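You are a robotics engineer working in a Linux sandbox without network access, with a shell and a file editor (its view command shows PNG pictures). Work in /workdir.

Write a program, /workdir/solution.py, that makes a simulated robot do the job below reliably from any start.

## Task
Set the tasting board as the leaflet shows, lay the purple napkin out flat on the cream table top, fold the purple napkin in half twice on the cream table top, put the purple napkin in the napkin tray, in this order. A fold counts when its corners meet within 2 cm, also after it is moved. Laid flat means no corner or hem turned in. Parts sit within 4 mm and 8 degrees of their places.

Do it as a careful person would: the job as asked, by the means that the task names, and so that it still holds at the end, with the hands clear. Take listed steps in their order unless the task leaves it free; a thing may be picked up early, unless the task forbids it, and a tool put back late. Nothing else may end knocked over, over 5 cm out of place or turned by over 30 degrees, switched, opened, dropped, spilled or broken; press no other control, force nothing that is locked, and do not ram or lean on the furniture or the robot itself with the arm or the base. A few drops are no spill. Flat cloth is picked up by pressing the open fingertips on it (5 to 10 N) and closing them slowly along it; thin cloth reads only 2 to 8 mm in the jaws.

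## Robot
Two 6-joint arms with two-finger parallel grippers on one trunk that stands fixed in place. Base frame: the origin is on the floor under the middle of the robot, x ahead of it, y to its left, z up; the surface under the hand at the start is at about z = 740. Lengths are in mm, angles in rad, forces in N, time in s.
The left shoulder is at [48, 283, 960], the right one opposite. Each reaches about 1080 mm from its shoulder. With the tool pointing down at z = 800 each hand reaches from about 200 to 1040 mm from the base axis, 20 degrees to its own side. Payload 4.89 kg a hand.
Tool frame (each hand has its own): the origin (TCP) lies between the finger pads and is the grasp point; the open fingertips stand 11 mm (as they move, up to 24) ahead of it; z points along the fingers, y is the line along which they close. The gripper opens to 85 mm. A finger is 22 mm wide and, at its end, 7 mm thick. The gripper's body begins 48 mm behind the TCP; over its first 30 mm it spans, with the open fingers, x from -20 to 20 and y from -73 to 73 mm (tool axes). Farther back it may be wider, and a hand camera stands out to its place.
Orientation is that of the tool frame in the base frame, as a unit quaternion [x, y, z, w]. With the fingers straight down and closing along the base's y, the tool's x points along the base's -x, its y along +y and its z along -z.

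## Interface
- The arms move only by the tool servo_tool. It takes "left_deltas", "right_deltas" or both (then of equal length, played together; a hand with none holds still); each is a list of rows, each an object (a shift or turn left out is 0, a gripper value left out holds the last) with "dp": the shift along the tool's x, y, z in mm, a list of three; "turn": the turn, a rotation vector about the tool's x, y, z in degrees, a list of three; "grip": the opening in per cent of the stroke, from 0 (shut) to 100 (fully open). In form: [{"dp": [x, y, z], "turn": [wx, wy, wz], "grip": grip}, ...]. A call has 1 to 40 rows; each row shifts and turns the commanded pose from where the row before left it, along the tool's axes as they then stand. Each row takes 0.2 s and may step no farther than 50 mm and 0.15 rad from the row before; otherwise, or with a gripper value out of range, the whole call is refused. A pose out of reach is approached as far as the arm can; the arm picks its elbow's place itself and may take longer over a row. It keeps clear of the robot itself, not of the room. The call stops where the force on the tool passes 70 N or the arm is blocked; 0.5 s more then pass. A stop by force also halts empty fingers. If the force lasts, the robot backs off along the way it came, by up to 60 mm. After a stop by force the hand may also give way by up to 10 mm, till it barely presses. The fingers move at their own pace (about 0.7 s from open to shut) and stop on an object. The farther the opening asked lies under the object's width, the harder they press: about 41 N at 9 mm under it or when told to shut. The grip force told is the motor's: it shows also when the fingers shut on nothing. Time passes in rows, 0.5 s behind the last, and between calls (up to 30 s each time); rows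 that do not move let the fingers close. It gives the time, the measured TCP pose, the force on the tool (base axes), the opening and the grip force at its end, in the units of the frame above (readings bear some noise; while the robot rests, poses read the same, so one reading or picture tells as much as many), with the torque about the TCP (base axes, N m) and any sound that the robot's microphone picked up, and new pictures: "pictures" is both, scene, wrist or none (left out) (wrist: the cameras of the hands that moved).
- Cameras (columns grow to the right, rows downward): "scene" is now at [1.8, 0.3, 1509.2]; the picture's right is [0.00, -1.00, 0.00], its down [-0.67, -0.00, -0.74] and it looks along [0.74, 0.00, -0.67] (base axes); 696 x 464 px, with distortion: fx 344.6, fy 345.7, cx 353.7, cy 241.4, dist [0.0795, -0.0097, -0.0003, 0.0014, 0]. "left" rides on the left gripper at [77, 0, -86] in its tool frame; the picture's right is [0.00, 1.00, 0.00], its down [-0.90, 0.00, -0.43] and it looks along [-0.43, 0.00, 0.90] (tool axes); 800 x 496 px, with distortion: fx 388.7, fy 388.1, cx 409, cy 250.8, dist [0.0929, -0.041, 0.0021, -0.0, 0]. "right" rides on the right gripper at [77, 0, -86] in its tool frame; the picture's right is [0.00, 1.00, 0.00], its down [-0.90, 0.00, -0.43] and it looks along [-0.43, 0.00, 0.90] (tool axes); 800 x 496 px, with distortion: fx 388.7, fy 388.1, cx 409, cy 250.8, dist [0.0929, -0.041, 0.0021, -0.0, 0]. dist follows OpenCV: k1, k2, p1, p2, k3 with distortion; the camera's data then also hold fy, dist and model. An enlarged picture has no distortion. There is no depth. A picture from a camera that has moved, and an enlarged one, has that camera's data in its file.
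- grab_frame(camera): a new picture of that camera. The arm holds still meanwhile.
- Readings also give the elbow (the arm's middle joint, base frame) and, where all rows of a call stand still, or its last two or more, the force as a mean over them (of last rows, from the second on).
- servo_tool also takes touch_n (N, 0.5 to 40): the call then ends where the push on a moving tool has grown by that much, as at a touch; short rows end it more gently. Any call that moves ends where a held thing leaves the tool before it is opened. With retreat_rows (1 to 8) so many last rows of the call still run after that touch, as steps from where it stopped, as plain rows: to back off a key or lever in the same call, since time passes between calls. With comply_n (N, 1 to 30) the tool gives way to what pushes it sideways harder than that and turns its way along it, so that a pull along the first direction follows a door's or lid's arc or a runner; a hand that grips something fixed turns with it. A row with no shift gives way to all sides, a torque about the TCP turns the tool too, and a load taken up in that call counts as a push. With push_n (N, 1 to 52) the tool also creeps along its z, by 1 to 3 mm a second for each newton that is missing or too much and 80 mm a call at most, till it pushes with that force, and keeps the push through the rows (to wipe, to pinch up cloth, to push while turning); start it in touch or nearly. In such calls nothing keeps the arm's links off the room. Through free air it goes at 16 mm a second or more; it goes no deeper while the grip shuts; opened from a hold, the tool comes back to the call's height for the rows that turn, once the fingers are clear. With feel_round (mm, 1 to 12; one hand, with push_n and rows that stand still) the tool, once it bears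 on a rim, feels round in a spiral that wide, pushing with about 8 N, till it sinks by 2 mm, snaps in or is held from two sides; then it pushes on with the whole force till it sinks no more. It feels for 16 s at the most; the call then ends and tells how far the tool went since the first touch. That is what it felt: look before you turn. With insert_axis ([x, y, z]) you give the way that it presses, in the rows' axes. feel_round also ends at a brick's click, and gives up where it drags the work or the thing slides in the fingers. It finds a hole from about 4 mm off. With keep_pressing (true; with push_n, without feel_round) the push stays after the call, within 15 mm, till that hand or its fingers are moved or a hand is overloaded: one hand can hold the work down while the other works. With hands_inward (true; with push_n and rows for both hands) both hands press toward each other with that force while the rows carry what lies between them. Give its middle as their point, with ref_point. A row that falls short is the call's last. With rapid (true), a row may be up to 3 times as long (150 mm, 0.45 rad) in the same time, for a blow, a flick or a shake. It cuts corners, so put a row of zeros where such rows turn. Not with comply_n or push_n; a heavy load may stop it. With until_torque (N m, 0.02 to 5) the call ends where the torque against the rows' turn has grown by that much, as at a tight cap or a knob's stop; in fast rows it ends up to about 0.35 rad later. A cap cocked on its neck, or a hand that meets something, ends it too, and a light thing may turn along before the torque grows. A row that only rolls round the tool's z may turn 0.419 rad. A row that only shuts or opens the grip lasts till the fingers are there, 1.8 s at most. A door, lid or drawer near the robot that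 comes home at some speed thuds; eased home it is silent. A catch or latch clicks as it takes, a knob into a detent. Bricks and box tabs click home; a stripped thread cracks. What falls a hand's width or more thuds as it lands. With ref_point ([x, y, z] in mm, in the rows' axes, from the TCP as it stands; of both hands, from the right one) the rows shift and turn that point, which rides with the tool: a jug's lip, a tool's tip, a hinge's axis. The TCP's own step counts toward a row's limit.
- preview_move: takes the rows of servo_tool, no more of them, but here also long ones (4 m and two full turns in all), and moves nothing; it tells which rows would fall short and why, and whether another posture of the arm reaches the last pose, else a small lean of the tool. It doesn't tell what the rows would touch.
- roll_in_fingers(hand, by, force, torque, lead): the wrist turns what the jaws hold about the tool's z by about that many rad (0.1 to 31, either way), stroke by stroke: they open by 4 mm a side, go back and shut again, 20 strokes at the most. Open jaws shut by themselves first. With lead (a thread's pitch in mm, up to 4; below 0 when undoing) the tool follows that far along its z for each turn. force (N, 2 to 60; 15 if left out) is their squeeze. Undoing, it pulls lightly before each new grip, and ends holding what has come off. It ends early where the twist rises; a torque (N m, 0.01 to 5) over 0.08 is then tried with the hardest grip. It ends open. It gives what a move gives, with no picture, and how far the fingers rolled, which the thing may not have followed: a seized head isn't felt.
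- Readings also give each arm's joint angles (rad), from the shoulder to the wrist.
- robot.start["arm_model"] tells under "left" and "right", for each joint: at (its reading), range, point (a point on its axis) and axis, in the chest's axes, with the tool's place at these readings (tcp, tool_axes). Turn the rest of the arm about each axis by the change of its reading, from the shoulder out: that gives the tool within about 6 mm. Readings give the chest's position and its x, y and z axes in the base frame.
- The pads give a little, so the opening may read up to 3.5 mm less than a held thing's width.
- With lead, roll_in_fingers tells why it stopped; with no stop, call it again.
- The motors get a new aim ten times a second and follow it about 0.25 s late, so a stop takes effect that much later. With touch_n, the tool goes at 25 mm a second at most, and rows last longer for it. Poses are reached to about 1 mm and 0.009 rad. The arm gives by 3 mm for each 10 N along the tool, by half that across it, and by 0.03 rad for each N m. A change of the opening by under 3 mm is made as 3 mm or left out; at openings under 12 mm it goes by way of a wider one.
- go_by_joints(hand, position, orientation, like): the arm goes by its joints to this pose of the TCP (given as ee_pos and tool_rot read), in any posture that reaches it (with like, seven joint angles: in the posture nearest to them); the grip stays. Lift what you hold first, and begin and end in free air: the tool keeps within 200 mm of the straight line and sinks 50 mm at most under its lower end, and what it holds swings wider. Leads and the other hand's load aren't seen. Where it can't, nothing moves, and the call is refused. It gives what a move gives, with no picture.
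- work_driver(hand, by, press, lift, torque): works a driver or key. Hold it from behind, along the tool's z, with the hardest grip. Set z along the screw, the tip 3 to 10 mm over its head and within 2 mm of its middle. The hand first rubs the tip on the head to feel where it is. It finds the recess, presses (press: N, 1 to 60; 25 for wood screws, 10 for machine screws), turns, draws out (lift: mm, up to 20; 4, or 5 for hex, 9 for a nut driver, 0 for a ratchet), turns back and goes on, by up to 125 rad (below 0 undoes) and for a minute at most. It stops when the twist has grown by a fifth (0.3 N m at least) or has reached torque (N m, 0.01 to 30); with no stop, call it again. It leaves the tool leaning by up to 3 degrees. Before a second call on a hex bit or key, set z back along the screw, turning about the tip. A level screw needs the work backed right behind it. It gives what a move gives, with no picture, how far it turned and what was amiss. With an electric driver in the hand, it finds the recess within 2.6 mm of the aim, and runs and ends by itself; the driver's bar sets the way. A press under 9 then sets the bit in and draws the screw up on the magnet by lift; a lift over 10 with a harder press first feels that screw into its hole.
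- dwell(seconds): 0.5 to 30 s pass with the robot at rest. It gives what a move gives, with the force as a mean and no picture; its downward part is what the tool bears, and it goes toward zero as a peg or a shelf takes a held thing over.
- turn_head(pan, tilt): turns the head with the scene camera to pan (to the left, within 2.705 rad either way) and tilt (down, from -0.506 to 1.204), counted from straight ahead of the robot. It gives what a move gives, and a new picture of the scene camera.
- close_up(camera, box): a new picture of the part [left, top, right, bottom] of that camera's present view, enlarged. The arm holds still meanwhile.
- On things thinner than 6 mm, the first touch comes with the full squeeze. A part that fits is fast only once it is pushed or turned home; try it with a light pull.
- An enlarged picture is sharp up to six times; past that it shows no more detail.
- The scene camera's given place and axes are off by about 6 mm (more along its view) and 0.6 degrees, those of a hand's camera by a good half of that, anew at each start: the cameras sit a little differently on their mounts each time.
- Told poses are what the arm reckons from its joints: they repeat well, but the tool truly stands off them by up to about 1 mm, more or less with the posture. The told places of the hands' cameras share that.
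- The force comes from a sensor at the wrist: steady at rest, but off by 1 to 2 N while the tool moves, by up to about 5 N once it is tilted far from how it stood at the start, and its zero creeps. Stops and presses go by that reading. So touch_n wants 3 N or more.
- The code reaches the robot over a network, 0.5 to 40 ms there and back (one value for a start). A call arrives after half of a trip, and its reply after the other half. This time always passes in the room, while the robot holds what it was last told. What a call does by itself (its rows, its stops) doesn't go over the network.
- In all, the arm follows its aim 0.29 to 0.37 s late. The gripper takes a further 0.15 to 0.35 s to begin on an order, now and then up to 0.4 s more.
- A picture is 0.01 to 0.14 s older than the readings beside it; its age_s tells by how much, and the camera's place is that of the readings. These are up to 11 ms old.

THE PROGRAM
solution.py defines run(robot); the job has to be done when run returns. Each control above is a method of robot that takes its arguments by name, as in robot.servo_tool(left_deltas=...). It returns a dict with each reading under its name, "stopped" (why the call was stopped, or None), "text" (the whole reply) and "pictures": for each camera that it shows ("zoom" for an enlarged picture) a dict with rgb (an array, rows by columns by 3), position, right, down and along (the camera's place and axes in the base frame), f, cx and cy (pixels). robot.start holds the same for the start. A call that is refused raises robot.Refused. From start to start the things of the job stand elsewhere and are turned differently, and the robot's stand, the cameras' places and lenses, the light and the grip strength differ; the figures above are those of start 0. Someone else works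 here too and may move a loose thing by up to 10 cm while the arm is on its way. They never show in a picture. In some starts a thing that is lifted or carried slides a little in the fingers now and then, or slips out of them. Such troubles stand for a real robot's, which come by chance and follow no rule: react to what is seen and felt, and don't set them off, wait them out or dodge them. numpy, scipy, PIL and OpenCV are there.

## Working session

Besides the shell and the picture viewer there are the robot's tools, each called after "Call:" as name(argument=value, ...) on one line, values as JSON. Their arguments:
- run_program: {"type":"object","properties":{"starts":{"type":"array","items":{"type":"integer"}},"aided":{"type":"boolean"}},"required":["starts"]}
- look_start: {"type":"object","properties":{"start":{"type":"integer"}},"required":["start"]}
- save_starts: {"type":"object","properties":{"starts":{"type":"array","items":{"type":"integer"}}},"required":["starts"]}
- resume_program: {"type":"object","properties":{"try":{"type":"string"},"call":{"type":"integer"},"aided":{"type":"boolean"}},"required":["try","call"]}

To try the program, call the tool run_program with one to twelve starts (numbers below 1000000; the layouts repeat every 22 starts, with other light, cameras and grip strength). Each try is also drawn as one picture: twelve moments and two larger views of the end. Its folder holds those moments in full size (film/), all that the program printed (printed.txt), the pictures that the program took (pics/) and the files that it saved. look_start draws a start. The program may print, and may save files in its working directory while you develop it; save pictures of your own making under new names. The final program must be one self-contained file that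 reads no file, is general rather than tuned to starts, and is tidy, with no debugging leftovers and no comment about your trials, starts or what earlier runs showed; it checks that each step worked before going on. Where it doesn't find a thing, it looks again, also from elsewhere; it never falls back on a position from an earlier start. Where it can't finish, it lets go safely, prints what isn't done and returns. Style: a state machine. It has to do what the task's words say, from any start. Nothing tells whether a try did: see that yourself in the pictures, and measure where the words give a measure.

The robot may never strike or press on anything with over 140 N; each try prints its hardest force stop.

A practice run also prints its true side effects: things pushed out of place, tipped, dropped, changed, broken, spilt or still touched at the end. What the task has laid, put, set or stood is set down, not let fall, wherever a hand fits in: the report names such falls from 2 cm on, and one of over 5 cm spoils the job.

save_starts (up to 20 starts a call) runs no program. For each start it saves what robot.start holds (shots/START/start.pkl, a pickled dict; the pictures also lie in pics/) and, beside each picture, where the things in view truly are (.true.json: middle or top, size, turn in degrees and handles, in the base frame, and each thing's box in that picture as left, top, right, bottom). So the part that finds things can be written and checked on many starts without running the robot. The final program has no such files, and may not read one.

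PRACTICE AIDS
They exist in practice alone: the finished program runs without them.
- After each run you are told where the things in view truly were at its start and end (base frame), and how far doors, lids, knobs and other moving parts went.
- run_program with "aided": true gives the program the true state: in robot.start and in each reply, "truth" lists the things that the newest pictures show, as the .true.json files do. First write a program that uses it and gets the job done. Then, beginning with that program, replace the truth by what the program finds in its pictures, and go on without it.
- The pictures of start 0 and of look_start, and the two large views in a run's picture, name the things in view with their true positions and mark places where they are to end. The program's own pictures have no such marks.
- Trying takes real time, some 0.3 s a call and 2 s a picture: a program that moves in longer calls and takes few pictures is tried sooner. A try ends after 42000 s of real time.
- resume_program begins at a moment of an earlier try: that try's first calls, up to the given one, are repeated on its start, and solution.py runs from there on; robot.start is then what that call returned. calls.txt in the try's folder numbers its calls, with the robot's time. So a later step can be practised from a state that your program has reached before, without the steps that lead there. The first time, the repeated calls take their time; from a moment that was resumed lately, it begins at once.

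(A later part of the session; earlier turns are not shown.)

View /workdir/pics/a.png

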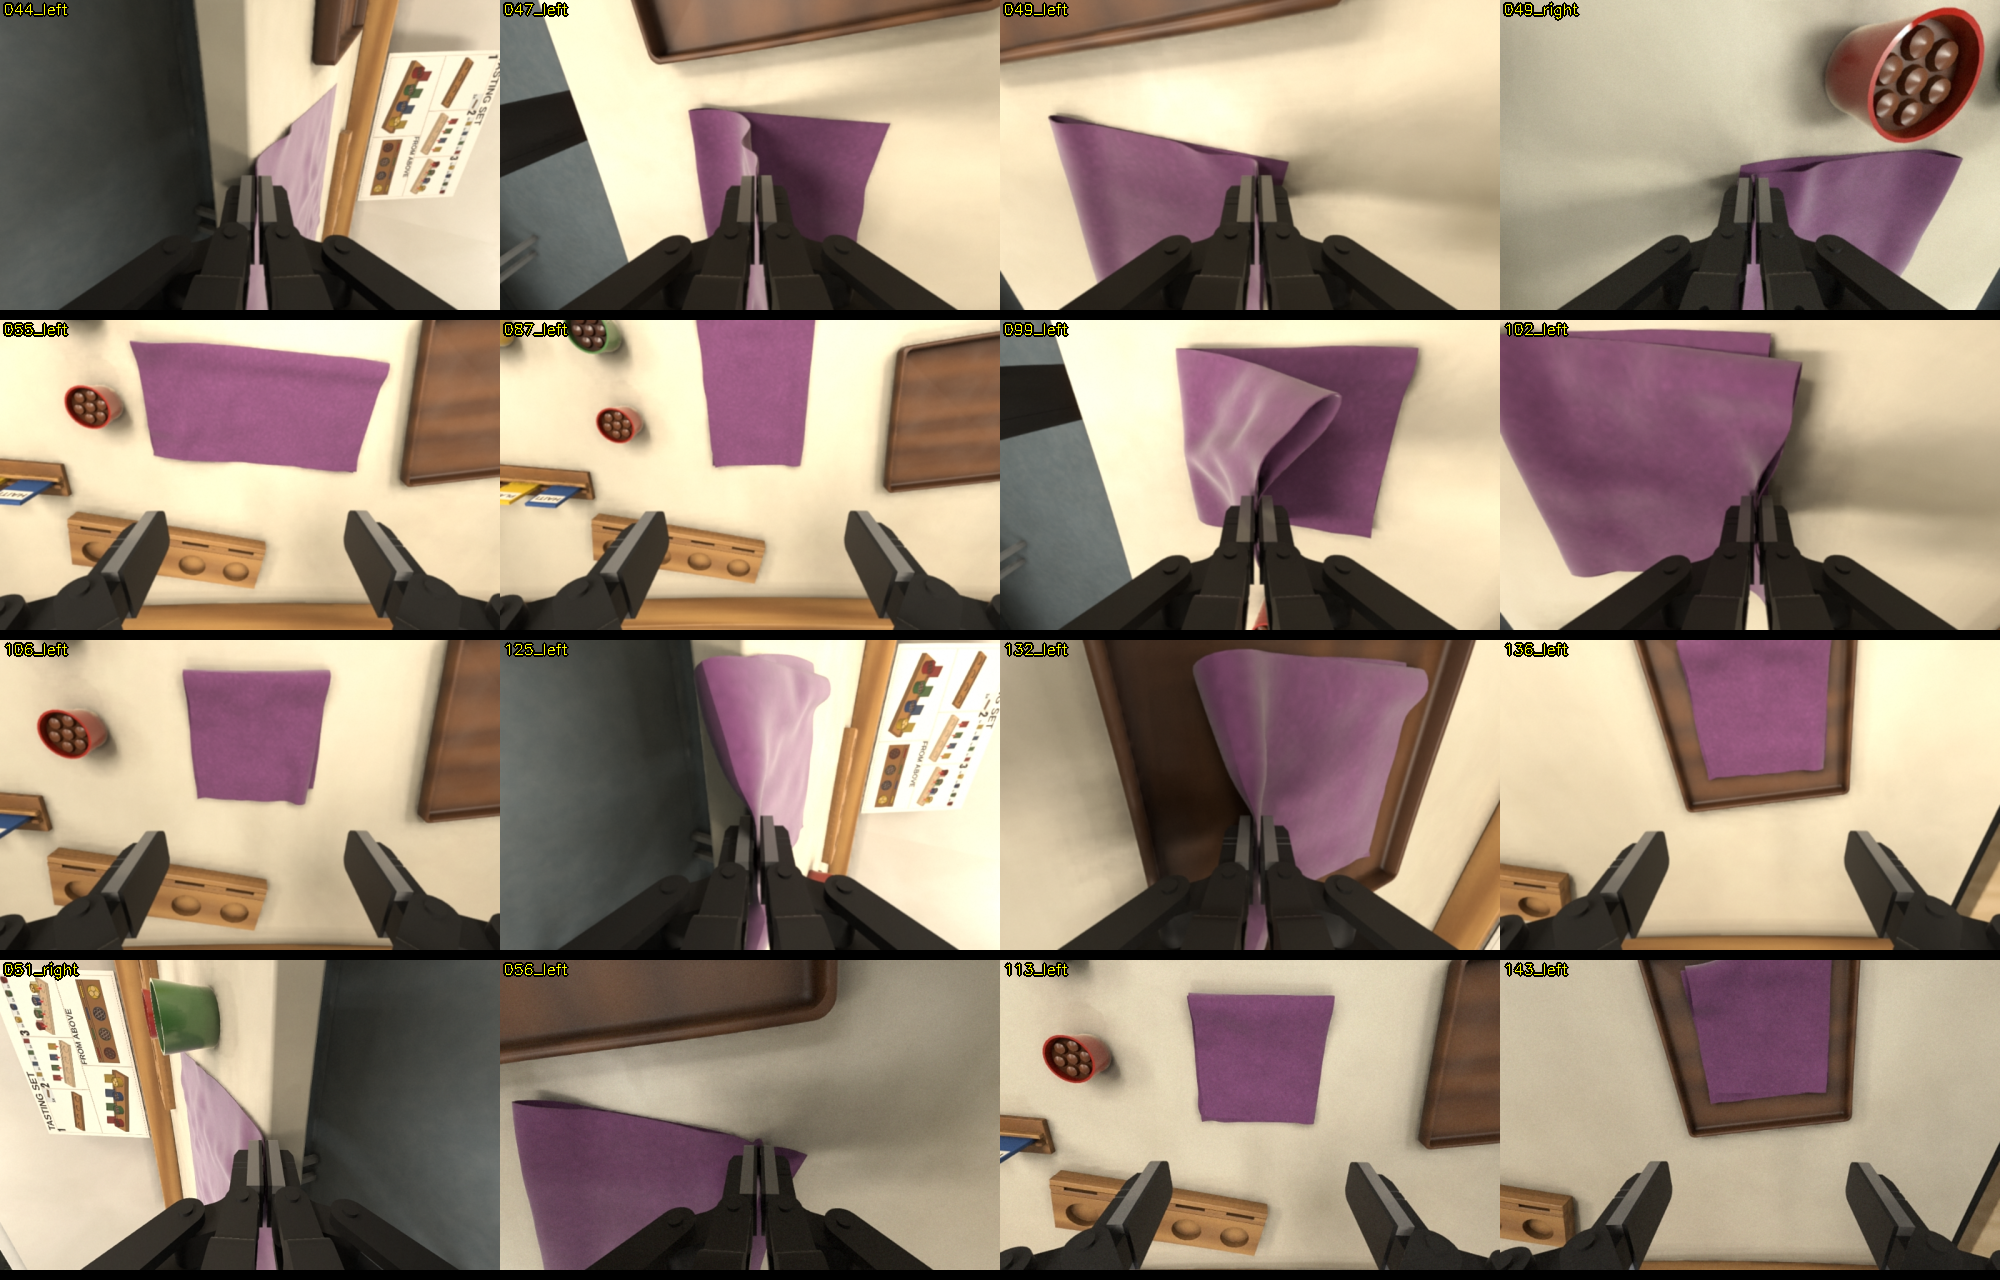

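```bash
cd /workdir; cat src/b_see.py src/c_find.py; cat dev/runs.py dev/t_heap.py
```

```text
# ------------------------------------------------------------------ seeing

HUES = {"purple": (28, 75, 0.2), "blue": (100, 150, 0.35), "green": (-158, -108, 0.24),
        "yellow": (-97, -72, 0.45), "wood": (-68, -41, 0.25), "brown": (-44, -14, 0.18),
        "red": (-22, 8, 0.55)}            # hue from, hue to, least saturation
CELL = 4.0
GRID = np.stack(np.meshgrid(np.arange(500, 1200, CELL), np.arange(-860, 860, CELL), indexing="ij"), -1)
Fit = namedtuple("Fit", "pose support count")


class View:
    """A picture with its camera. Colours are taken relative to the cream table top."""

    def __init__(self, picture, shift=0.0):
        self.origin = np.array(picture["position"], float) + shift
        self.axes = np.array([picture["right"], picture["down"], picture["along"]], float)
        self.focal = np.array([picture["f"], picture.get("fy", picture["f"])], float)
        self.middle = np.array([picture["cx"], picture["cy"]], float)
        self.lens = np.array(picture.get("dist", np.zeros(5)), float)
        raw = np.asarray(picture["rgb"], np.float32)
        self.rgb = cv2.GaussianBlur(raw / self.cream(raw), (0, 0), 0.7)
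        red, green, blue = cv2.split(np.log(self.rgb + 0.02))
        self.hue = np.degrees(np.arctan2(blue - green, red - green))
        self.saturation = np.hypot(blue - green, red - green)
        self.light, self.peak = self.rgb.min(2), self.rgb.max(2)
        self.hidden = self.robot_parts()

    def robot_parts(self):
        """Mask of what is dark grey and reaches into the picture from its border."""
        grey = np.uint8((self.peak < 0.42) & (self.saturation < 0.24))
        _, labels = cv2.connectedComponents(cv2.morphologyEx(grey, cv2.MORPH_OPEN, np.ones((7, 7))))
        border = np.r_[labels[0], labels[-1], labels[:, 0], labels[:, -1]]
        parts = cv2.dilate(np.uint8(np.isin(labels, border[border > 0])), np.ones((9, 9)))
        return parts | cv2.dilate(parts, np.ones((31, 31))) & (self.saturation < 0.4) & (self.peak < 0.72) & (self.hue > 70)

    @staticmethod
    def cream(raw):
        pixels = raw[::3, ::3].reshape(-1, 3) + 1
        red, green, blue = pixels.T
        pale = pixels[(green > 90) & (abs(red / green - 1.1) < 0.14) & (abs(blue / green - 0.86) < 0.14)]
        if len(pale) < 200:
            return np.float32([210, 195, 165])
        low, high = np.percentile(pale[:, 1], [40, 80])
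        return np.median(pale[(pale[:, 1] >= low) & (pale[:, 1] <= high)], 0)

    def pixels(self, points):
        seen = (np.asarray(points, float) - self.origin) @ self.axes.T
        x, y = (np.clip(seen[..., i] / np.maximum(seen[..., 2], 1), -1.7, 1.7) for i in (0, 1))
        k1, k2, p1, p2, k3 = self.lens
        r2 = np.minimum(x * x + y * y, 3)
        gain = 1 + k1 * r2 + k2 * r2 ** 2 + k3 * r2 ** 3
        return self.middle + self.focal * np.stack([x * gain + 2 * p1 * x * y + p2 * (r2 + 2 * x * x),
                                                    y * gain + 2 * p2 * x * y + p1 * (r2 + 2 * y * y)], -1)

    def rays(self, pixels):
        bent = (np.asarray(pixels, float).reshape(-1, 1, 2) - self.middle) / self.focal
        return unit(raised(cv2.undistortPoints(bent, np.eye(3), self.lens).reshape(-1, 2), 1.0) @ self.axes)

    def points(self, pixels, z):
        """Where the rays through these pixels reach the height z."""
        rays = self.rays(pixels)
        return self.origin + rays * ((z - self.origin[2]) / rays[:, 2])[:, None]

    @staticmethod
    def read(image, pixels, outside=0.0):
        """Values of an image at a 2-D array of pixel places."""
        return cv2.remap(np.float32(image), np.float32(pixels), None, cv2.INTER_LINEAR, borderValue=outside)

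    def visible(self, pixels):
        return self.read(self.hidden, pixels, 1.0) < 0.01

    def hide(self, points):
        """Leave the outline of these 3-D points out of all later searches."""
        hull = cv2.convexHull(np.int32(self.pixels(points)))
        cv2.fillConvexPoly(self.hidden, hull, 1)
        cv2.polylines(self.hidden, [hull], True, 1, 7)

    def mask(self, name):
        if name == "cream":
            return (self.saturation < 0.17) & (self.light > 0.55)
        low, high, least = HUES[name]
        found = (self.hue > low) & (self.hue < high) & (self.saturation > least)
        if name == "red":
            return found & ((self.peak > 0.5) | (self.saturation > 1))
        if name == "blue":
            return found & (self.light < 0.5)
        return found & (self.peak < 0.62) if name == "brown" else found


def evidence(views, name, points, miss=-1):
    """For a 2-D array of 3-D points: 1 where the views show the colour, miss where not, 0 unseen."""
    votes = seen = 0.0
    for view in views:
        pixels = view.pixels(points)
        visible = view.visible(pixels)
        votes = votes + visible * (miss + (1 - miss) * view.read(view.mask(name), pixels))
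        seen = seen + visible
    return np.float32(votes / np.maximum(seen, 1))


def best_match(chart, size, yaws, margin=16):
    """Score and pose of the rectangle that the chart's evidence fills best and exceeds least."""
    half = int(length(np.array(size)) / 2 + margin) // int(CELL) + 1
    cells = CELL * np.moveaxis(np.mgrid[-half:half + 1, -half:half + 1], 0, -1)
    matches = []
    for yaw in yaws:
        away = gap(cells, np.array([0, 0, yaw]), size)
        inside, around = away < 0, (away > 4) & (away < 4 + margin)
        kernel = np.float32(inside / inside.sum() - 0.5 * around / around.sum())
        score = cv2.filter2D(chart, -1, kernel, borderType=cv2.BORDER_CONSTANT)
        matches.append((score.max(), np.r_[GRID.reshape(-1, 2)[score.argmax()], yaw]))
    return max(matches, key=lambda match: match[0])


def edge_offsets(view, points, tangents, span):
    """Search across an outline for the step from dark inside to light outside.

    Gives the outline's normals in the picture, the offsets of the steps in pixels, the pixels
    per mm, which points are in view and which of them have a step.
    """
    pixels = view.pixels(points)
    normals = unit(view.pixels(points + tangents) - pixels)[:, ::-1] * [1, -1]
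    scale = view.focal[0] / np.maximum((points - view.origin) @ view.axes[2], 1)
    far = int(min(span * scale.max(), 40)) + 4
    steps = np.arange(-far, far + 0.1, 0.5)
    lines = pixels[:, None] + steps[:, None] * normals[:, None]
    profile = view.read(view.light, lines)
    rise = (profile[:, 4:] - profile[:, :-4]) * view.visible(lines[:, 2:-2])
    steps = steps[2:-2]
    near = np.exp(-0.5 * (steps / (span * scale[:, None] + 1)) ** 2)
    rows, best = np.arange(len(points)), np.clip((rise * near).argmax(1), 1, len(steps) - 2)
    before, peak, after = (rise[rows, best + i] for i in (-1, 0, 1))
    offsets = steps[best] + np.clip(0.25 * (after - before) / np.maximum(2 * peak - before - after, 1e-6), -1, 1)
    visible = view.visible(pixels[None])[0]
    return normals, offsets, scale, visible, visible & (peak > 0.035)


def silhouette(view, shape, step):
    """Points and tangents along the edges that bound a convex 3-D shape in a view."""
    seen = (shape - view.origin) @ view.axes.T
    hull = shape[cv2.convexHull(np.float32(1000 * seen[:, :2] / np.maximum(seen[:, 2:], 1)),
                                returnPoints=False).ravel()]
    points, tangents = [], []
    for a, b in zip(hull, np.roll(hull, -1, 0)):
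        count = int(length(b - a) / step) + 1
        points.append(a + (b - a) * (np.arange(count)[:, None] + 0.5) / count)
        tangents.append(np.tile(unit(b - a), (count, 1)))
    return np.vstack(points), np.vstack(tangents)


def fit(views, shapes, pose, spans=(12, 8, 4, 2, 1.5), free=(1, 1, 0, 1), step=4.0):
    """Move a thing, made of convex shapes darker than their surround, onto its edges in the views.

    free tells which of x, y, z and yaw may change; a change of z comes back as a fourth value.
    """
    state, free = np.array([pose[0], pose[1], 0, pose[2]], float), np.array(free, bool)
    support = count = 0
    for span in spans:
        slopes, misses, count = [], [], 0
        for view in views:
            parts = [silhouette(view, placed(shape, state[[0, 1, 3]]) + [0, 0, state[2]], step) for shape in shapes]
            points, tangents = (np.vstack(part) for part in zip(*parts))
            normals, offsets, scale, visible, found = edge_offsets(view, points, tangents, span)
            swing = np.radians(1) * raised(turned(points[:, :2] - state[:2], 90), 0)
            moves = [view.pixels(points + move) - view.pixels(points) for move in (*np.eye(3), swing)]
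            slopes.append(((np.stack(moves, 1) * normals[:, None]).sum(-1) / scale[:, None])[found])
            misses.append((offsets / scale)[found])
            count += visible.sum()
        slopes, misses, change = np.vstack(slopes)[:, free], np.concatenate(misses), np.zeros(free.sum())
        for tolerance in np.geomspace(span, span / 4, 6):
            weighted = slopes.T / (1 + ((misses - slopes @ change) / tolerance) ** 2) ** 2
            change = np.linalg.solve(weighted @ slopes + 0.3 * np.eye(len(change)), weighted @ misses)
        state[free] += change
        support = (abs(misses - slopes @ change) < (1.2 if len(views) == 1 else 3.5)).sum() / max(count, 1)
    return Fit(state[[0, 1, 3, 2]] if free[2] else state[[0, 1, 3]], support, count)


# ------------------------------------------------------------------ finding the rigid things

BOARD_SHAPES = [prism(rectangle(BOARD_SIZE), TABLE, BOARD_TOP),
                *(raised(circle(22.5, (u, WELL_LINE)), BOARD_TOP) for u in SEATS),
                *(raised(rectangle((42, 6), (u, SLOT_LINE)), BOARD_TOP) for u in SEATS)]
HOLDER_SHAPE = prism(rectangle(HOLDER_SIZE), TABLE, HOLDER_FLOOR)
TRAY_SHAPE = prism(rectangle(TRAY_SIZE), TABLE, TRAY_TOP)
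FINGERTIP = {"near": -67.2, "far": -87.7, "depth": 97.6}      # from the hand camera, in tool axes


def cup_rim(foot):
    return raised(circle(CUP_RADIUS), foot + CUP_HEIGHT)


def cup_shape(foot=TABLE):
    return np.vstack([raised(circle(19), foot), cup_rim(foot)])


def sign_shape(foot):
    return prism(rectangle(SIGN_SIZE), foot + 8, foot + SIGN_HEIGHT)


def mount_error(views, rotation, opening):
    """How far a hand camera sits off its told place, in tool axes, from where it sees the open fingers.

    rotation is the tool's orientation at the last view.
    """
    light = cv2.resize(np.max([view.light for view in views], 0), None, fx=3, fy=3, interpolation=cv2.INTER_CUBIC)
    _, labels = cv2.connectedComponents(cv2.morphologyEx(np.uint8(light < 0.6), cv2.MORPH_OPEN, np.ones((9, 9))))
    fingers = np.uint8(np.isin(labels, labels[-1][labels[-1] > 0]))
    rows, columns = np.nonzero(cv2.morphologyEx(fingers, cv2.MORPH_GRADIENT, np.ones((3, 3))))
    rays = rotation.inv().apply(views[-1].rays((np.c_[columns, rows] - 1) / 3))
    rays = rays[rays[:, 0] > -1.02 * rays[:, 2]]
    slopes, sums = [], []
    for side in (1, -1):
        x, y, z = rays[side * rays[:, 1] > 0].T
        if len(x) < 200:
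            return None
        top, tip, flank = (np.median(v[v < np.percentile(v, 0.5) + 0.005]) for v in (-x / z, side * y / z, -side * y / x))
        slopes += [[1, 0, top], [0, side, -tip], [flank, side, 0]]
        sums += [FINGERTIP["near"] + top * FINGERTIP["depth"], opening / 2 - tip * FINGERTIP["depth"],
                 opening / 2 + flank * FINGERTIP["far"]]
    error = np.linalg.lstsq(np.array(slopes), np.array(sums), rcond=None)[0]
    sound = abs(np.array(slopes) @ error - sums).max() < 1.0 and length(error) < 14
    return error if sound else None


def find_table(views):
    """Pose of the table top, with its long side across."""
    chart = evidence(views, "cream", raised(GRID, TABLE))
    xs, ys = GRID[:, 0, 0], GRID[0, :, 1]
    front = xs[np.argmax(np.cumsum(0.3 - chart[:50, abs(ys) < 400].mean(1)))] + CELL / 2
    band = chart[(xs > front + 8) & (xs < front + 300)].mean(0)
    half = int(TABLE_SIZE[1] / 2 / CELL)
    ends = np.r_[[-1] * 4, [1] * 4, np.zeros(2 * half - 7), [1] * 4, [-1] * 4]
    return np.array([front + TABLE_SIZE[0] / 2, ys[np.correlate(band, ends, "same").argmax()], 0])


def table_chart(views, name, z, table, miss=-1):
    return evidence(views, name, raised(GRID, z), miss) * (gap(GRID, table - [18, 0, 0], TABLE_SIZE) < -8)


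def fit_board(views, pose, spans=(12, 8, 4, 2, 1.5)):
    found = fit(views, BOARD_SHAPES, pose, spans)
    log('board',found) #DBG
    return found.pose if found.support > 0.4 and found.count > 80 else None


def find_board(views, table):
    score, pose = best_match(table_chart(views, "wood", BOARD_TOP - 8, table), BOARD_SIZE, range(0, 180, 4))
    log('boardscore',score) #DBG
    if score < 0.6:
        return None
    pose = fit(views, BOARD_SHAPES[:1], pose).pose
    return fit_board(views, max((fit(views, BOARD_SHAPES, pose + [0, 0, turn], (4, 2)) for turn in (0, 180)),
                                key=lambda found: found.support).pose, (4, 2, 1.5))


def find_tray(views, table):
    score, pose = best_match(table_chart(views, "brown", TRAY_TOP - 8, table), TRAY_SIZE, range(0, 90, 4))
    return fit(views, [TRAY_SHAPE], pose).pose if score > 0.5 else None


def fit_holder(views, pose):
    found = fit(views, [HOLDER_SHAPE], pose)
    log('holder',found) #DBG
    return found.pose if found.support > 0.35 and found.count > 30 else None


def find_holder(views, table, board):
    chart = table_chart(views, "wood", HOLDER_FLOOR, table)
    for colour in COLOURS:
        chart[table_chart(views, colour, HOLDER_FLOOR, table) > -0.5] = 0
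    if board is not None:
        chart[gap(GRID, board, BOARD_SIZE) < 14] = 0
    score, pose = best_match(chart, HOLDER_SIZE, range(-180, 0, 3))
    return fit_holder(views, pose) if score > 0.4 else None


def sign_score(views, colour, pose, foot, shifts):
    """How well the views show a sign standing at the pose, for each shift along its face."""
    u = np.arange(-30, 30.1, 2)
    places = placed(np.outer(np.add.outer(shifts, u), AHEAD), pose)
    chart = evidence(views, colour, np.stack([raised(places, foot + z) for z in (22, 28, 34, 57, 58.5)]))
    weights = np.where(abs(u) < 19, 1 / 19, np.where(abs(u) > 23, -0.5 / 8, 0))
    return np.minimum(*(part.mean(0).reshape(len(shifts), -1) @ weights for part in (chart[:3], chart[3:])))


def find_sign(views, colour, holder):
    """Pose of the sign of this colour as it stands in the holder."""
    shifts = np.arange(-110, 111, 2.0)
    score = sign_score(views, colour, holder, HOLDER_FLOOR, shifts)
    log('signscore',colour,score.max()) #DBG
    if score.max() < 0.1:
        return None
    pose = np.r_[placed(shifts[score.argmax()] * AHEAD, holder), holder[2]]
    pose = fit(views, [sign_shape(HOLDER_FLOOR)], pose, (4, 2, 1.5), (1, 1, 0, 0), 2).pose
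    return np.r_[placed(local(pose, holder) * AHEAD, holder), holder[2]]


def fit_cup(views, place, foot=TABLE, spans=(8, 4, 2, 1.5)):
    found = fit(views, [cup_rim(foot)], np.r_[place, 0], spans, (1, 1, 0, 0))
    log('cup',found) #DBG
    return found.pose[:2] if found.support > 0.3 and found.count > 10 else None


def find_cup(views, colour, table, taken=()):
    """Place of the cup of this colour, found by its rim; taken are the places of other cups."""
    chart = table_chart(views, colour, TABLE + CUP_HEIGHT, table, 0)
    for place in taken:
        chart[length(GRID - place) < 28] = 0
    radius = CELL * length(np.moveaxis(np.mgrid[-10:11, -10:11], 0, -1))
    rim, around = abs(radius - CUP_RADIUS + 2) < 3, abs(radius - CUP_RADIUS - 10) < 4
    score = cv2.filter2D(chart, -1, np.float32(rim / rim.sum() - 0.5 * around / around.sum()))
    log('cupscore',colour,score.max()) #DBG
    return fit_cup(views, GRID.reshape(-1, 2)[score.argmax()]) if score.max() > 0.15 else None


# ------------------------------------------------------------------ reading the leaflet

def find_plan(view):
    """Corners (clockwise from top left) of the leaflet's drawing of the board from above."""
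    paper = cv2.morphologyEx(np.uint8(view.mask("cream")), cv2.MORPH_CLOSE, np.ones((2, 2)))
    ink = cv2.morphologyEx(1 - paper, cv2.MORPH_OPEN, np.ones((5, 5)))
    plans = []
    for contour in cv2.findContours(ink, cv2.RETR_LIST, cv2.CHAIN_APPROX_NONE)[0]:
        x, y, width, height = cv2.boundingRect(contour)
        area, inner = cv2.contourArea(contour), np.s_[y:y + height, x:x + width]
        if (width > 40 and 2.3 < width / height < 6 and area > 0.85 * np.prod(cv2.minAreaRect(contour)[1])
                and view.mask("yellow")[inner].mean() > 0.01 and paper[inner].mean() < 0.35):
            points = contour[:, 0]
            plans.append((area, points[[np.argmax(points @ way) for way in ((-1, -1), (1, -1), (1, 1), (-1, 1))]]))
    return max(plans, key=lambda plan: plan[0])[1] if plans else None


def read_plan(view, corners):
    """The colours of the signs and of the cups, in the order of SEATS."""
    tints = [view.saturation * part for part in np.moveaxis(along(view.hue), -1, 0)]
    inks = along(np.array([np.mean(HUES[colour][:2]) for colour in COLOURS]))
    bar = np.stack(np.meshgrid(np.arange(-16, 17, 2), np.arange(-1.5, 2)), -1).reshape(-1, 2)
    ring = np.vstack([circle(radius) for radius in (21.5, 22.5, 23.5)])

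    def order(patch, line, way):
        to_picture = cv2.getPerspectiveTransform(np.float32(way * rectangle(BOARD_SIZE)[[1, 0, 3, 2]]), np.float32(corners))
        pixels = cv2.perspectiveTransform(np.float32([patch + (seat, line) for seat in SEATS]), to_picture)
        fits = np.stack([view.read(tint, pixels).mean(1) for tint in tints], 1) @ inks.T
        second, best = sorted((fits[range(len(SEATS)), choice].sum(), choice) for choice in permutations(range(len(SEATS))))[-2:]
        return best[0] - second[0], [COLOURS[i] for i in best[1]]

    way = max((1, -1), key=lambda way: order(bar, SLOT_LINE, way)[0])
    margins, orders = zip(order(bar, SLOT_LINE, way), order(ring, WELL_LINE, way))
    log("margins", margins) #DBG
    return orders if min(margins) > 0.1 else None
import sys,pickle,json,time,glob,os
exec(''.join(open('/workdir/src/'+f).read() for f in('a_head.py','b_see.py','c_find.py','d_arm.py')))
np.set_printoptions(precision=1,suppress=True,linewidth=200)
def pic(path):
    d=json.load(open(path+'.json')); d['rgb']=cv2.imread(path+'.png')[:,:,::-1].copy(); return d
def load(run):
    run='/workdir/runs/'+run
    R=pickle.load(open(run+'/rec.pkl','rb')); files=sorted(glob.glob(run+'/pics/*.png'),key=lambda f:int(os.path.basename(f).split('_')[0]))
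    groups={}
    for f in files: groups.setdefault(int(os.path.basename(f).split('_')[0]),[]).append(f[:-4])
    G=[groups[k] for k in sorted(groups)]
    assert len(G)==len(R),(len(G),len(R))
    out=[]
    for r,g in zip(R,G):
        for f in g: out.append(dict(r,cam=f.split('_')[-1],file=f))
    return out
def rot(r): return Rotation.from_quat(r[r['cam']+'_tool_rot'])
def draw(view,items,k=1):
    im=np.uint8(np.clip(view.rgb[...,::-1]*200,0,255)).copy(); im[view.hidden>0]//=2; im=cv2.resize(im,None,fx=k,fy=k,interpolation=cv2.INTER_CUBIC)
    for shapes,pose in items:
      if pose is None: continue
      pose=np.r_[pose,0]
      for s in shapes:
        p,t=silhouette(view,placed(s,pose[:3]),3)
        for q in (view.pixels(p)+.5)*k-.5: cv2.circle(im,tuple(np.int32(np.round(q)).tolist()),0,(0,255,0),-1)
    return im
def errv(T,name,p,per=360):
    if p is None: return None
    c=[t for t in T if t['name']==name and 'centre' in t]
    if not c: return None
    t=min(c,key=lambda t:length(np.array(t['centre'][:2])-p[:2]))
    return np.r_[p[:2]-t['centre'][:2],[wrap(p[2]-t['yaw'],per)] if len(p)>2 else []]
RUNS=['018_start0']+sorted(os.path.basename(f) for f in glob.glob('/workdir/runs/019_*'))
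from t_survey import *
def ortho(v,c,half=190,k=1.0,z=742):
    u=np.arange(half,-half,-1/k); P=raised(np.stack(np.meshgrid(c[0]+u,c[1]+u,indexing='ij'),-1),z)
    return np.uint8(np.clip(cv2.remap(v.rgb,np.float32(v.pixels(P)),None,cv2.INTER_LINEAR)[...,::-1]*260,0,255)),(lambda p:tuple(np.int32(np.round((half-(np.array(p[:2])-c[:2]))[::-1]*k)).tolist()))
if __name__=='__main__':
  ims=[]
  for i in range(20):
    S=pickle.load(open(f'/workdir/shots/{i}/start.pkl','rb')); import layouts; T=layouts.truth(i); n=[t for t in T if t['name']=='purple napkin'][0]
    best=None
    for cam in('left','scene'):
        v=View(S['pictures'][cam]); px=v.pixels(np.array(n['own_corners']))
        if (px>5).all() and (px<[795,490]).all() and v.visible(px[None]).all(): break
    im,P=ortho(v,np.array(n['centre']),190,1.0)
    for k,c in enumerate(n['own_corners']): cv2.circle(im,P(c),5,(0,255,0),1); cv2.putText(im,'%d:%d'%(k,c[2]-740),P(c),0,.45,(0,120,0),1)
    cv2.putText(im,'%d %s'%(i,cam[0]),(3,18),0,.6,(0,0,0),2); ims.append(im)
  cv2.imwrite('../pics/a.png',np.vstack([np.hstack(ims[i:i+5]) for i in range(0,20,5)]))
```

```bash
cd /workdir; cat src/f_job.py src/z_run.py
```

```text
# ------------------------------------------------------------------ the job

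class Scene:
    """What is known of the things on the table, and the ways of looking for them."""

    SURVEY = ((660, 470, 0), (780, 400, 0), (800, 170, 0), (670, 90, 0))      # x, y to the own side, yaw

    def __init__(self, arms):
        self.arms = arms
        self.table = self.board = self.holder = self.tray = self.heap = None
        self.cups, self.signs = {}, {}            # loose ones, by colour
        self.set_cups, self.set_signs = {}, {}    # colours on the board, by seat

    def look_round(self, hand, shift=0.0):
        shots = []
        self.arms.park(*(other for other in HANDS if other != hand))
        for x, y, yaw in self.SURVEY:
            pose = hand_pose((x + 0.3 * shift, SIDE[hand] * y + shift), TABLE + 290, yaw + 0.4 * shift)
            self.arms.travel(hand, within_reach(hand, pose), grip=STROKE)
            picture = self.arms.picture(hand)
            shots.append((picture, self.arms.pose(hand).rotation))
        error = mount_error([View(picture) for picture, _ in shots], shots[-1][1], self.arms.width(hand))
        log("mount", hand, error) #DBG
        if error is not None:
            self.arms.mount[hand] = error
        return [View(picture, rotation.apply(self.arms.mount[hand])) for picture, rotation in shots]

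    def survey(self):
        """Look at the whole table and find everything that is not set yet."""
        for shift in (0, -50, 50):
            views = self.look_round("left", shift) + self.look_round("right", shift)
            missing = self.take_stock(views)
            if not missing:
                return
        raise Stuck("not found: " + ", ".join(missing))

    def take_stock(self, views):
        if self.table is None:
            self.table = find_table(views)
        self.tray = find_tray(views, self.table)
        self.heap = GRID[table_chart(views, "purple", TABLE + 15, self.table) > 0]
        self.board = find_board(views, self.table)
        self.holder = find_holder(views, self.table, self.board)
        things = {"tray": self.tray, "board": self.board, "sign holder": self.holder}
        if self.holder is not None:
            self.signs = {colour: find_sign(views, colour, self.holder)
                          for colour in COLOURS if colour not in self.set_signs.values()}
        things.update({colour + " sign": pose for colour, pose in self.signs.items()})
        self.signs = {colour: pose for colour, pose in self.signs.items() if pose is not None}
        self.hide_signs(views)
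        self.cups = {}
        for colour in COLOURS:
            if colour not in self.set_cups.values():
                things[colour + " cup"] = place = find_cup(views, colour, self.table, self.cups.values())
                if place is not None:
                    self.cups[colour] = place
        return [name for name, pose in things.items() if pose is None]

    def seat(self, seat, line):
        return np.r_[placed((seat, line), self.board), self.board[2]]

    def hide_signs(self, views):
        shapes = [placed(sign_shape(HOLDER_FLOOR), pose) for pose in self.signs.values()]
        if self.board is not None:
            shapes += [placed(sign_shape(BOARD_TOP - SEAT_DEPTH), self.seat(seat, SLOT_LINE)) for seat in self.set_signs]
        for view, shape in product(views, shapes):
            view.hide(shape)

    def blocks(self, *without):
        """The things that stand on the table, as obstacles."""
        foot = BOARD_TOP - SEAT_DEPTH
        blocks = {"tray": Block(self.tray, TRAY_SIZE, 0, TRAY_TOP), "board": Block(self.board, BOARD_SIZE, 0, BOARD_TOP),
                  "holder": Block(self.holder, HOLDER_SIZE, 0, TABLE + 16)}
        for colour, place in self.cups.items():
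            blocks[colour + " cup"] = Block(np.r_[place, 0], (0, 0), CUP_RADIUS, TABLE + CUP_HEIGHT + 2)
        for colour, pose in self.signs.items():
            blocks[colour + " sign"] = Block(pose, SIGN_SIZE, 0, HOLDER_FLOOR + SIGN_HEIGHT)
        for seat, colour in self.set_cups.items():
            blocks[colour + " cup"] = Block(self.seat(seat, WELL_LINE), (0, 0), CUP_RADIUS, foot + CUP_HEIGHT + 2)
        for seat, colour in self.set_signs.items():
            blocks[colour + " sign"] = Block(self.seat(seat, SLOT_LINE), SIGN_SIZE, 0, foot + SIGN_HEIGHT)
        if len(self.heap):
            centre, size, yaw = cv2.minAreaRect(np.float32(self.heap))
            blocks["napkin"] = Block(np.r_[centre, yaw], size, 0, TABLE + 66)
        return [block for name, block in blocks.items() if name not in without]

    def height_over(self, points, margin, *without):
        """Height of the tallest thing within the margin of these points."""
        return max([TABLE] + [block.top for block in self.blocks(*without)
                              if gap(points, block.pose, block.size).min() - block.radius < margin])

    def see_board(self, hand):
        """Look at the board again from where the hand is; tells whether it was where expected."""
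        views = [self.arms.look(hand)]
        self.hide_signs(views)
        for seat in self.set_cups:
            views[0].hide(placed(cup_shape(BOARD_TOP - SEAT_DEPTH), self.seat(seat, WELL_LINE)))
        board = fit_board(views, self.board)
        if board is None:
            return False
        shift, self.board = length(board[:2] - self.board[:2]), board
        return shift < 12

    def see_sign(self, hand, colour):
        views = [self.arms.look(hand)]
        holder = fit_holder(views, self.holder)
        pose = None if holder is None else find_sign(views, colour, holder)
        if pose is not None:
            self.holder, self.signs[colour] = holder, pose
        return pose is not None

    def see_cup(self, hand, colour):
        views = [self.arms.look(hand)]
        self.hide_signs(views)
        place = find_cup(views, colour, self.table, [place for other, place in self.cups.items() if other != colour])
        if place is None:
            return False
        shift, self.cups[colour] = length(place - self.cups[colour]), place
        return shift < 15


class BoardWork:
    """The states that set the tasting board. Each returns the next state."""

    CARRY = [Hold("right", 0.0, tilt) for tilt in TILTS if abs(tilt) <= 30]
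    SLIDE = sorted((Hold(*parts) for parts in product(HANDS[::-1], WEBS, TILTS)),
                   key=lambda hold: abs(hold.tilt) + 0.2 * abs(hold.web))

    def survey(self):
        self.count("look over the table", 12)
        self.scene.survey()
        return self.next_on_board if self.orders else self.read_leaflet

    def read_leaflet(self):
        self.arms.park(*HANDS)
        back = self.scene.table[0] + TABLE_SIZE[0] / 2 + 70
        for shift in (0, 250, -250, 500, -500):
            wide = View(self.arms.picture("scene"))
            y = self.scene.table[1] + shift
            region = wide.pixels([[back, y + 260, TABLE + 330], [back, y - 260, TABLE + 20]])
            view = self.arms.enlarged("scene", wide, region, 0)
            corners = find_plan(view)
            if corners is not None:
                view = self.arms.enlarged("scene", wide, wide.pixels(view.origin + 1e3 * view.rays(corners)), 25)
                corners = find_plan(view)
            self.orders = None if corners is None else read_plan(view, corners)
            log("leaflet", self.orders) #DBG
            if self.orders:
                return self.next_on_board
        raise Stuck("the leaflet cannot be read")

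    def next_on_board(self):
        scene = self.scene
        if not scene.set_signs and not self.board_at_hand():
            return self.clear_place
        if len(scene.set_signs) < len(SEATS):
            return self.set_sign
        return self.set_cup if len(scene.set_cups) < len(SEATS) else self.check_board

    # -- bringing the board to the front right, where the hand reaches it and the napkin has room

    def board_at_hand(self):
        board, table = self.scene.board, self.scene.table
        return board[0] < table[0] - 80 and board[1] < table[1] - 400

    def board_place(self):
        """The place for the board, and the cups that stand in its way."""
        scene, options = self.scene, []
        fixed = scene.blocks("board", *(colour + " cup" for colour in COLOURS))
        for x, y, yaw in product(range(-218, -99, 10), range(-500, -429, 10), range(-110, -69, 10)):
            pose = np.array([scene.table[0] + x, scene.table[1] + y, yaw])
            if gap(placed(rectangle(BOARD_SIZE), pose), scene.table, TABLE_SIZE).max() < -19:
                cups = [colour for colour, place in scene.cups.items() if gap(place, pose, BOARD_SIZE) < CUP_RADIUS + 24]
                room = min(clearance(raised(placed(traced(rectangle(BOARD_SIZE), 15), pose), TABLE), fixed), 35)
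                options.append((100 * len(cups) - 20 * room + 0.5 * y + 0.1 * x + abs(yaw + 90), pose, cups))
        return min(options, key=lambda option: option[0])[1:]

    def clear_place(self):
        scene = self.scene
        place, cups = self.board_place()
        if not cups:
            return self.fetch_board
        self.count("make room for the board", 10)
        colour = cups[0]
        spots = GRID[::3, ::3].reshape(-1, 2)
        blocks = scene.blocks(colour + " cup") + [Block(place, BOARD_SIZE, 0, BOARD_TOP)]
        room = np.min([gap(spots, block.pose, block.size) - block.radius for block in blocks]
                      + [10 - gap(spots, scene.table, TABLE_SIZE)], 0)
        cost = (length(spots - scene.cups[colour]) - 12 * np.minimum(room, 66)
                + 20 * np.maximum(length(spots - SHOULDERS["right"]) - 830, 0))
        spot = spots[cost.argmin()]
        held = self.take_cup(colour)
        if held is None:
            return self.survey
        target = held.at(spot)
        if not self.carry(target, CUP_HEIGHT - self.CUP_DIP, 45, colour + " cup"):
            return self.lost
        self.lower(target, 10)
        self.let_go(62, 35)
        scene.cups[colour] = spot
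        return self.clear_place

    def take_board(self, hold):
        """Look at the board from close by and grip it; tells whether the hand holds it."""
        arms, scene, hand = self.arms, self.scene, hold.hand
        arms.park(*(other for other in HANDS if other != hand))
        planned = scene.board
        grip = self.board_grip(hold, planned)
        arms.travel(hand, within_reach(hand, grip._replace(tip=grip.tip - [40, 0, -110], lean=grip.lean * 0)), grip=STROKE)
        if not scene.see_board(hand):
            return False
        grip = self.board_grip(hold, scene.board)
        arms.move(hand, within_reach(hand, grip.at(z=FREE_HEIGHT)), grip.at(z=grip.tip[2] + 25), grip=WEBS[hold.web])
        arms.settle(hand, grip.at(z=grip.tip[2] + 25))
        if arms.move(hand, grip, touch_n=8):
            arms.grip(hand, 0)
            if arms.holds(hand, *((12, 23) if abs(hold.web) > 100 else (26, 42))):
                return True
        self.let_go(WEBS[hold.web], 25, hand)
        return False

    @staticmethod
    def board_grip(hold, board, lift=0.0, wish=0.0):
        pose = board_hand(board, hold, lift)
        return pose._replace(yaw=nearest(pose.yaw, wish))

    def lead_board(self, hold, way, lift):
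        path = [self.board_grip(hold, way[0], lift, self.arms.pose(hold.hand).yaw)]
        for board in way[1:]:
            path.append(self.board_grip(hold, board, lift, path[-1].yaw))
        return self.arms.move(hold.hand, *path, step=25 if lift else 14), path[-1]

    def fetch_board(self):
        self.count("bring the board within reach", 10)
        scene = self.scene
        way = board_way(scene.board, self.board_place()[0])
        swept = np.vstack([placed(traced(rectangle(BOARD_SIZE), 20), pose) for pose in board_way(way[0], way[-1], 25)])
        lift = scene.height_over(swept, 15, "board") - TABLE + 16
        hold = holds_along(way, self.CARRY, lift)
        log("carry", hold, lift, way[0], way[-1]) #DBG
        if hold is None:
            return self.slide_board
        if not self.take_board(hold):
            return self.survey
        way = board_way(scene.board, way[-1])
        arrived, end = self.lead_board(hold, way, lift)
        if not arrived:
            return self.lost
        self.lower(end.at(z=end.tip[2] - lift), 12)
        self.let_go(WEBS[hold.web], 25)
        scene.board = way[-1]
        self.arms.travel("right", hand_pose(scene.board[:2], TABLE + 190), grip=STROKE)
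        return self.next_on_board if scene.see_board("right") else self.survey

    def slide_board(self):
        scene = self.scene
        plan = plan_slide(scene.board, scene.blocks("board"), scene.table, self.CARRY, self.SLIDE)
        log("slide", plan and (plan[0], plan[1][0], plan[1][-1])) #DBG
        if plan is None:
            raise Stuck("the board is out of reach")
        hold, way = plan
        if not self.take_board(hold):
            return self.survey
        _, end = self.lead_board(hold, board_way(scene.board, way[-1]), 0.0)
        self.let_go(WEBS[hold.web], 25, hold.hand)
        scene.board = way[-1]
        above = hand_pose(scene.board[:2] - [120, 0], TABLE + 170)
        self.arms.travel(hold.hand, within_reach(hold.hand, above), grip=STROKE)
        return self.fetch_board if scene.see_board(hold.hand) else self.survey

    # -- what the right hand does with signs and cups

    CUP_DIP, SIGN_DIP = 17.0, 28.0        # how far the fingertips reach down beside them

    def carry(self, target, hanging, margin, name):
        """Take what the hand holds to above the target, just clear of what stands in the way."""
        now = self.arms.pose("right")
        z = self.scene.height_over(np.linspace(now.tip, target.tip, 40), margin, name) + hanging + 14
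        z = max(z, now.tip[2])
        path = [within_reach("right", pose.at(z=z)) for pose in (now, target)]
        return self.arms.move("right", path[0], step=15) and self.arms.move("right", path[1], step=30)

    def lower(self, pose, above, force=5, hand="right"):
        """Go down to the pose, the last part by touch; tells how far above it the hand stopped."""
        self.arms.move(hand, pose.at(z=pose.tip[2] + above), step=15)
        self.arms.settle(hand, pose.at(z=pose.tip[2] + above))
        self.arms.move(hand, pose.at(z=pose.tip[2] - 4), step=2.5, touch_n=force)
        return self.arms.pose(hand).tip[2] - pose.tip[2]

    def let_go(self, opening, rise, hand="right"):
        self.arms.grip(hand, opening)
        now = self.arms.pose(hand)
        self.arms.move(hand, now.at(z=now.tip[2] + rise), step=15)

    def lost(self):
        """Something has left the fingers: open them and look over the table again."""
        self.let_go(50, 40)
        return self.survey

    def best_grip(self, place, z, yaws, opening, name):
        """The most upright grip with one of these yaws that the arm reaches and the fingers have room for."""
        blocks, options = self.scene.blocks(name), []
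        for yaw, tilt in product(yaws, (0, 6, -6, 12, -12, 18, -18, 25, -25)):
            pose = hand_pose(place, z, yaw, tilt * along(yaw))
            if overreach("right", pose.at(z=z + 35)) < -2:
                room = clearance(hand_points(pose, opening), blocks)
                options.append((abs(tilt) + 0.03 * abs(yaw) - 4 * min(room, 12), pose))
        if not options:
            raise Stuck("the " + name + " is out of reach")
        return min(options, key=lambda option: option[0])[1]

    def take_cup(self, colour):
        """Look at a cup from above and grip it; gives the hand's pose, or None."""
        arms, scene = self.arms, self.scene
        arms.park("left")
        z = TABLE + CUP_HEIGHT - self.CUP_DIP
        grip = self.best_grip(scene.cups[colour], z, range(-90, 91, 10), 66, colour + " cup")
        arms.travel("right", within_reach("right", grip.at(z=FREE_HEIGHT)), grip=STROKE)
        if not scene.see_cup("right", colour):
            return None
        grip = grip.at(scene.cups[colour])
        arms.move("right", grip.at(z=z + 30), grip=66, step=25)
        arms.settle("right", grip.at(z=z + 30))
        if arms.move("right", grip, touch_n=5):
            arms.grip("right", 2 * CUP_RADIUS - 5)
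            if arms.holds("right", 2 * CUP_RADIUS - 4.5, 2 * CUP_RADIUS + 3):
                return grip
        self.let_go(66, 35)
        return None

    def set_sign(self):
        self.count("set the signs", 12)
        arms, scene = self.arms, self.scene
        seat, colour = next(pair for pair in zip(SEATS, self.orders[0]) if pair[0] not in scene.set_signs)
        arms.park("left")
        sign = scene.signs[colour]
        facing = hand_pose(sign[:2] - turned((0, 25), sign[2]), FREE_HEIGHT, sign[2] + 90)
        arms.travel("right", within_reach("right", facing), grip=STROKE)
        if not scene.see_sign("right", colour):
            return self.survey
        sign = scene.signs[colour]
        turn = wrap(scene.board[2] - sign[2])
        yaws = [yaw for yaw in (sign[2], sign[2] + 180) if abs(nearest(yaw + turn, 0, 360)) < 150]
        grip = self.best_grip(sign[:2], HOLDER_FLOOR + SIGN_HEIGHT - self.SIGN_DIP, yaws, 24, colour + " sign")
        above = grip.at(z=grip.tip[2] + self.SIGN_DIP + 7)
        arms.move("right", within_reach("right", grip.at(z=FREE_HEIGHT)), above, grip=24)
        arms.settle("right", above)
        if arms.move("right", grip, touch_n=5):
            arms.settle("right", grip)
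            arms.grip("right", 0)
        if not arms.holds("right", 1, 7):
            return self.lost
        del scene.signs[colour]

        def in_slot():
            slot = scene.seat(seat, SLOT_LINE)
            turn = wrap(slot[2] - sign[2])
            return hand_pose(slot[:2], BOARD_TOP - SEAT_DEPTH + SIGN_HEIGHT - self.SIGN_DIP,
                             nearest(grip.yaw + turn, 0, 360), turned(grip.lean, turn))

        if not (arms.move("right", grip.at(z=grip.tip[2] + 14), step=5)
                and self.carry(in_slot(), SIGN_HEIGHT - self.SIGN_DIP, 40, colour + " sign")):
            return self.lost
        scene.see_board("right")
        short = self.lower(in_slot(), SEAT_DEPTH + 4)
        log("SIGN short", short) #DBG
        if short > 4:
            arms.servo({"right": [{}] * 2}, push_n=8, feel_round=4, insert_axis=list(arms.pose("right").rotation.inv().apply([0, 0, -1])))
            log("SIGN felt", arms.pose("right").tip - in_slot().tip, arms.reading["text"][-300:]) #DBG
        self.let_go(24, self.SIGN_DIP + 10)
        scene.set_signs[seat] = colour
        return self.next_on_board

    def set_cup(self):
        self.count("set the cups", 12)
        arms, scene = self.arms, self.scene
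        seat, colour = next(pair for pair in zip(SEATS, self.orders[1]) if pair[0] not in scene.set_cups)
        grip = self.take_cup(colour)
        if grip is None:
            return self.survey
        del scene.cups[colour]

        def in_well():
            well = scene.seat(seat, WELL_LINE)
            yaw = nearest(well[2] + 90, 0)
            return hand_pose(well[:2], grip.tip[2] + BOARD_TOP - SEAT_DEPTH - TABLE, yaw, turned(grip.lean, yaw - grip.yaw))

        if not self.carry(in_well(), CUP_HEIGHT - self.CUP_DIP, 45, colour + " cup"):
            return self.lost
        scene.see_board("right")
        short = self.lower(in_well(), SEAT_DEPTH + 5)
        log("CUP short", short) #DBG
        self.let_go(60, self.CUP_DIP + 15)
        scene.set_cups[seat] = colour
        return self.next_on_board

    def check_board(self):
        self.arms.travel("right", hand_pose(self.scene.board[:2] + [20, 0], TABLE + 190), grip=STROKE)
        self.scene.see_board("right")
        self.done.append("set the tasting board")
        return self.make_room


class Job(BoardWork):
    STEPS = ("set the tasting board", "lay the napkin flat", "fold the napkin twice", "put the napkin in the tray")

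    def __init__(self, robot):
        self.arms = Arms(robot)
        self.scene = Scene(self.arms)
        self.orders, self.done, self.tries = None, [], Counter()

    def count(self, aim, most):
        """Count a try at something, and give up after too many."""
        self.tries[aim] += 1
        if self.tries[aim] > most:
            raise Stuck("could not " + aim)

    def make_room(self):
        return None


def run(robot):
    job = Job(robot)
    state = job.survey
    state = debug_start(job, state) #DBG
    try:
        while state:
            log("STATE", state.__name__) #DBG
            state = state()
    except (Stuck, robot.Refused) as reason:
        print("Stopped:", reason)
    debug_end(job) #DBG
```

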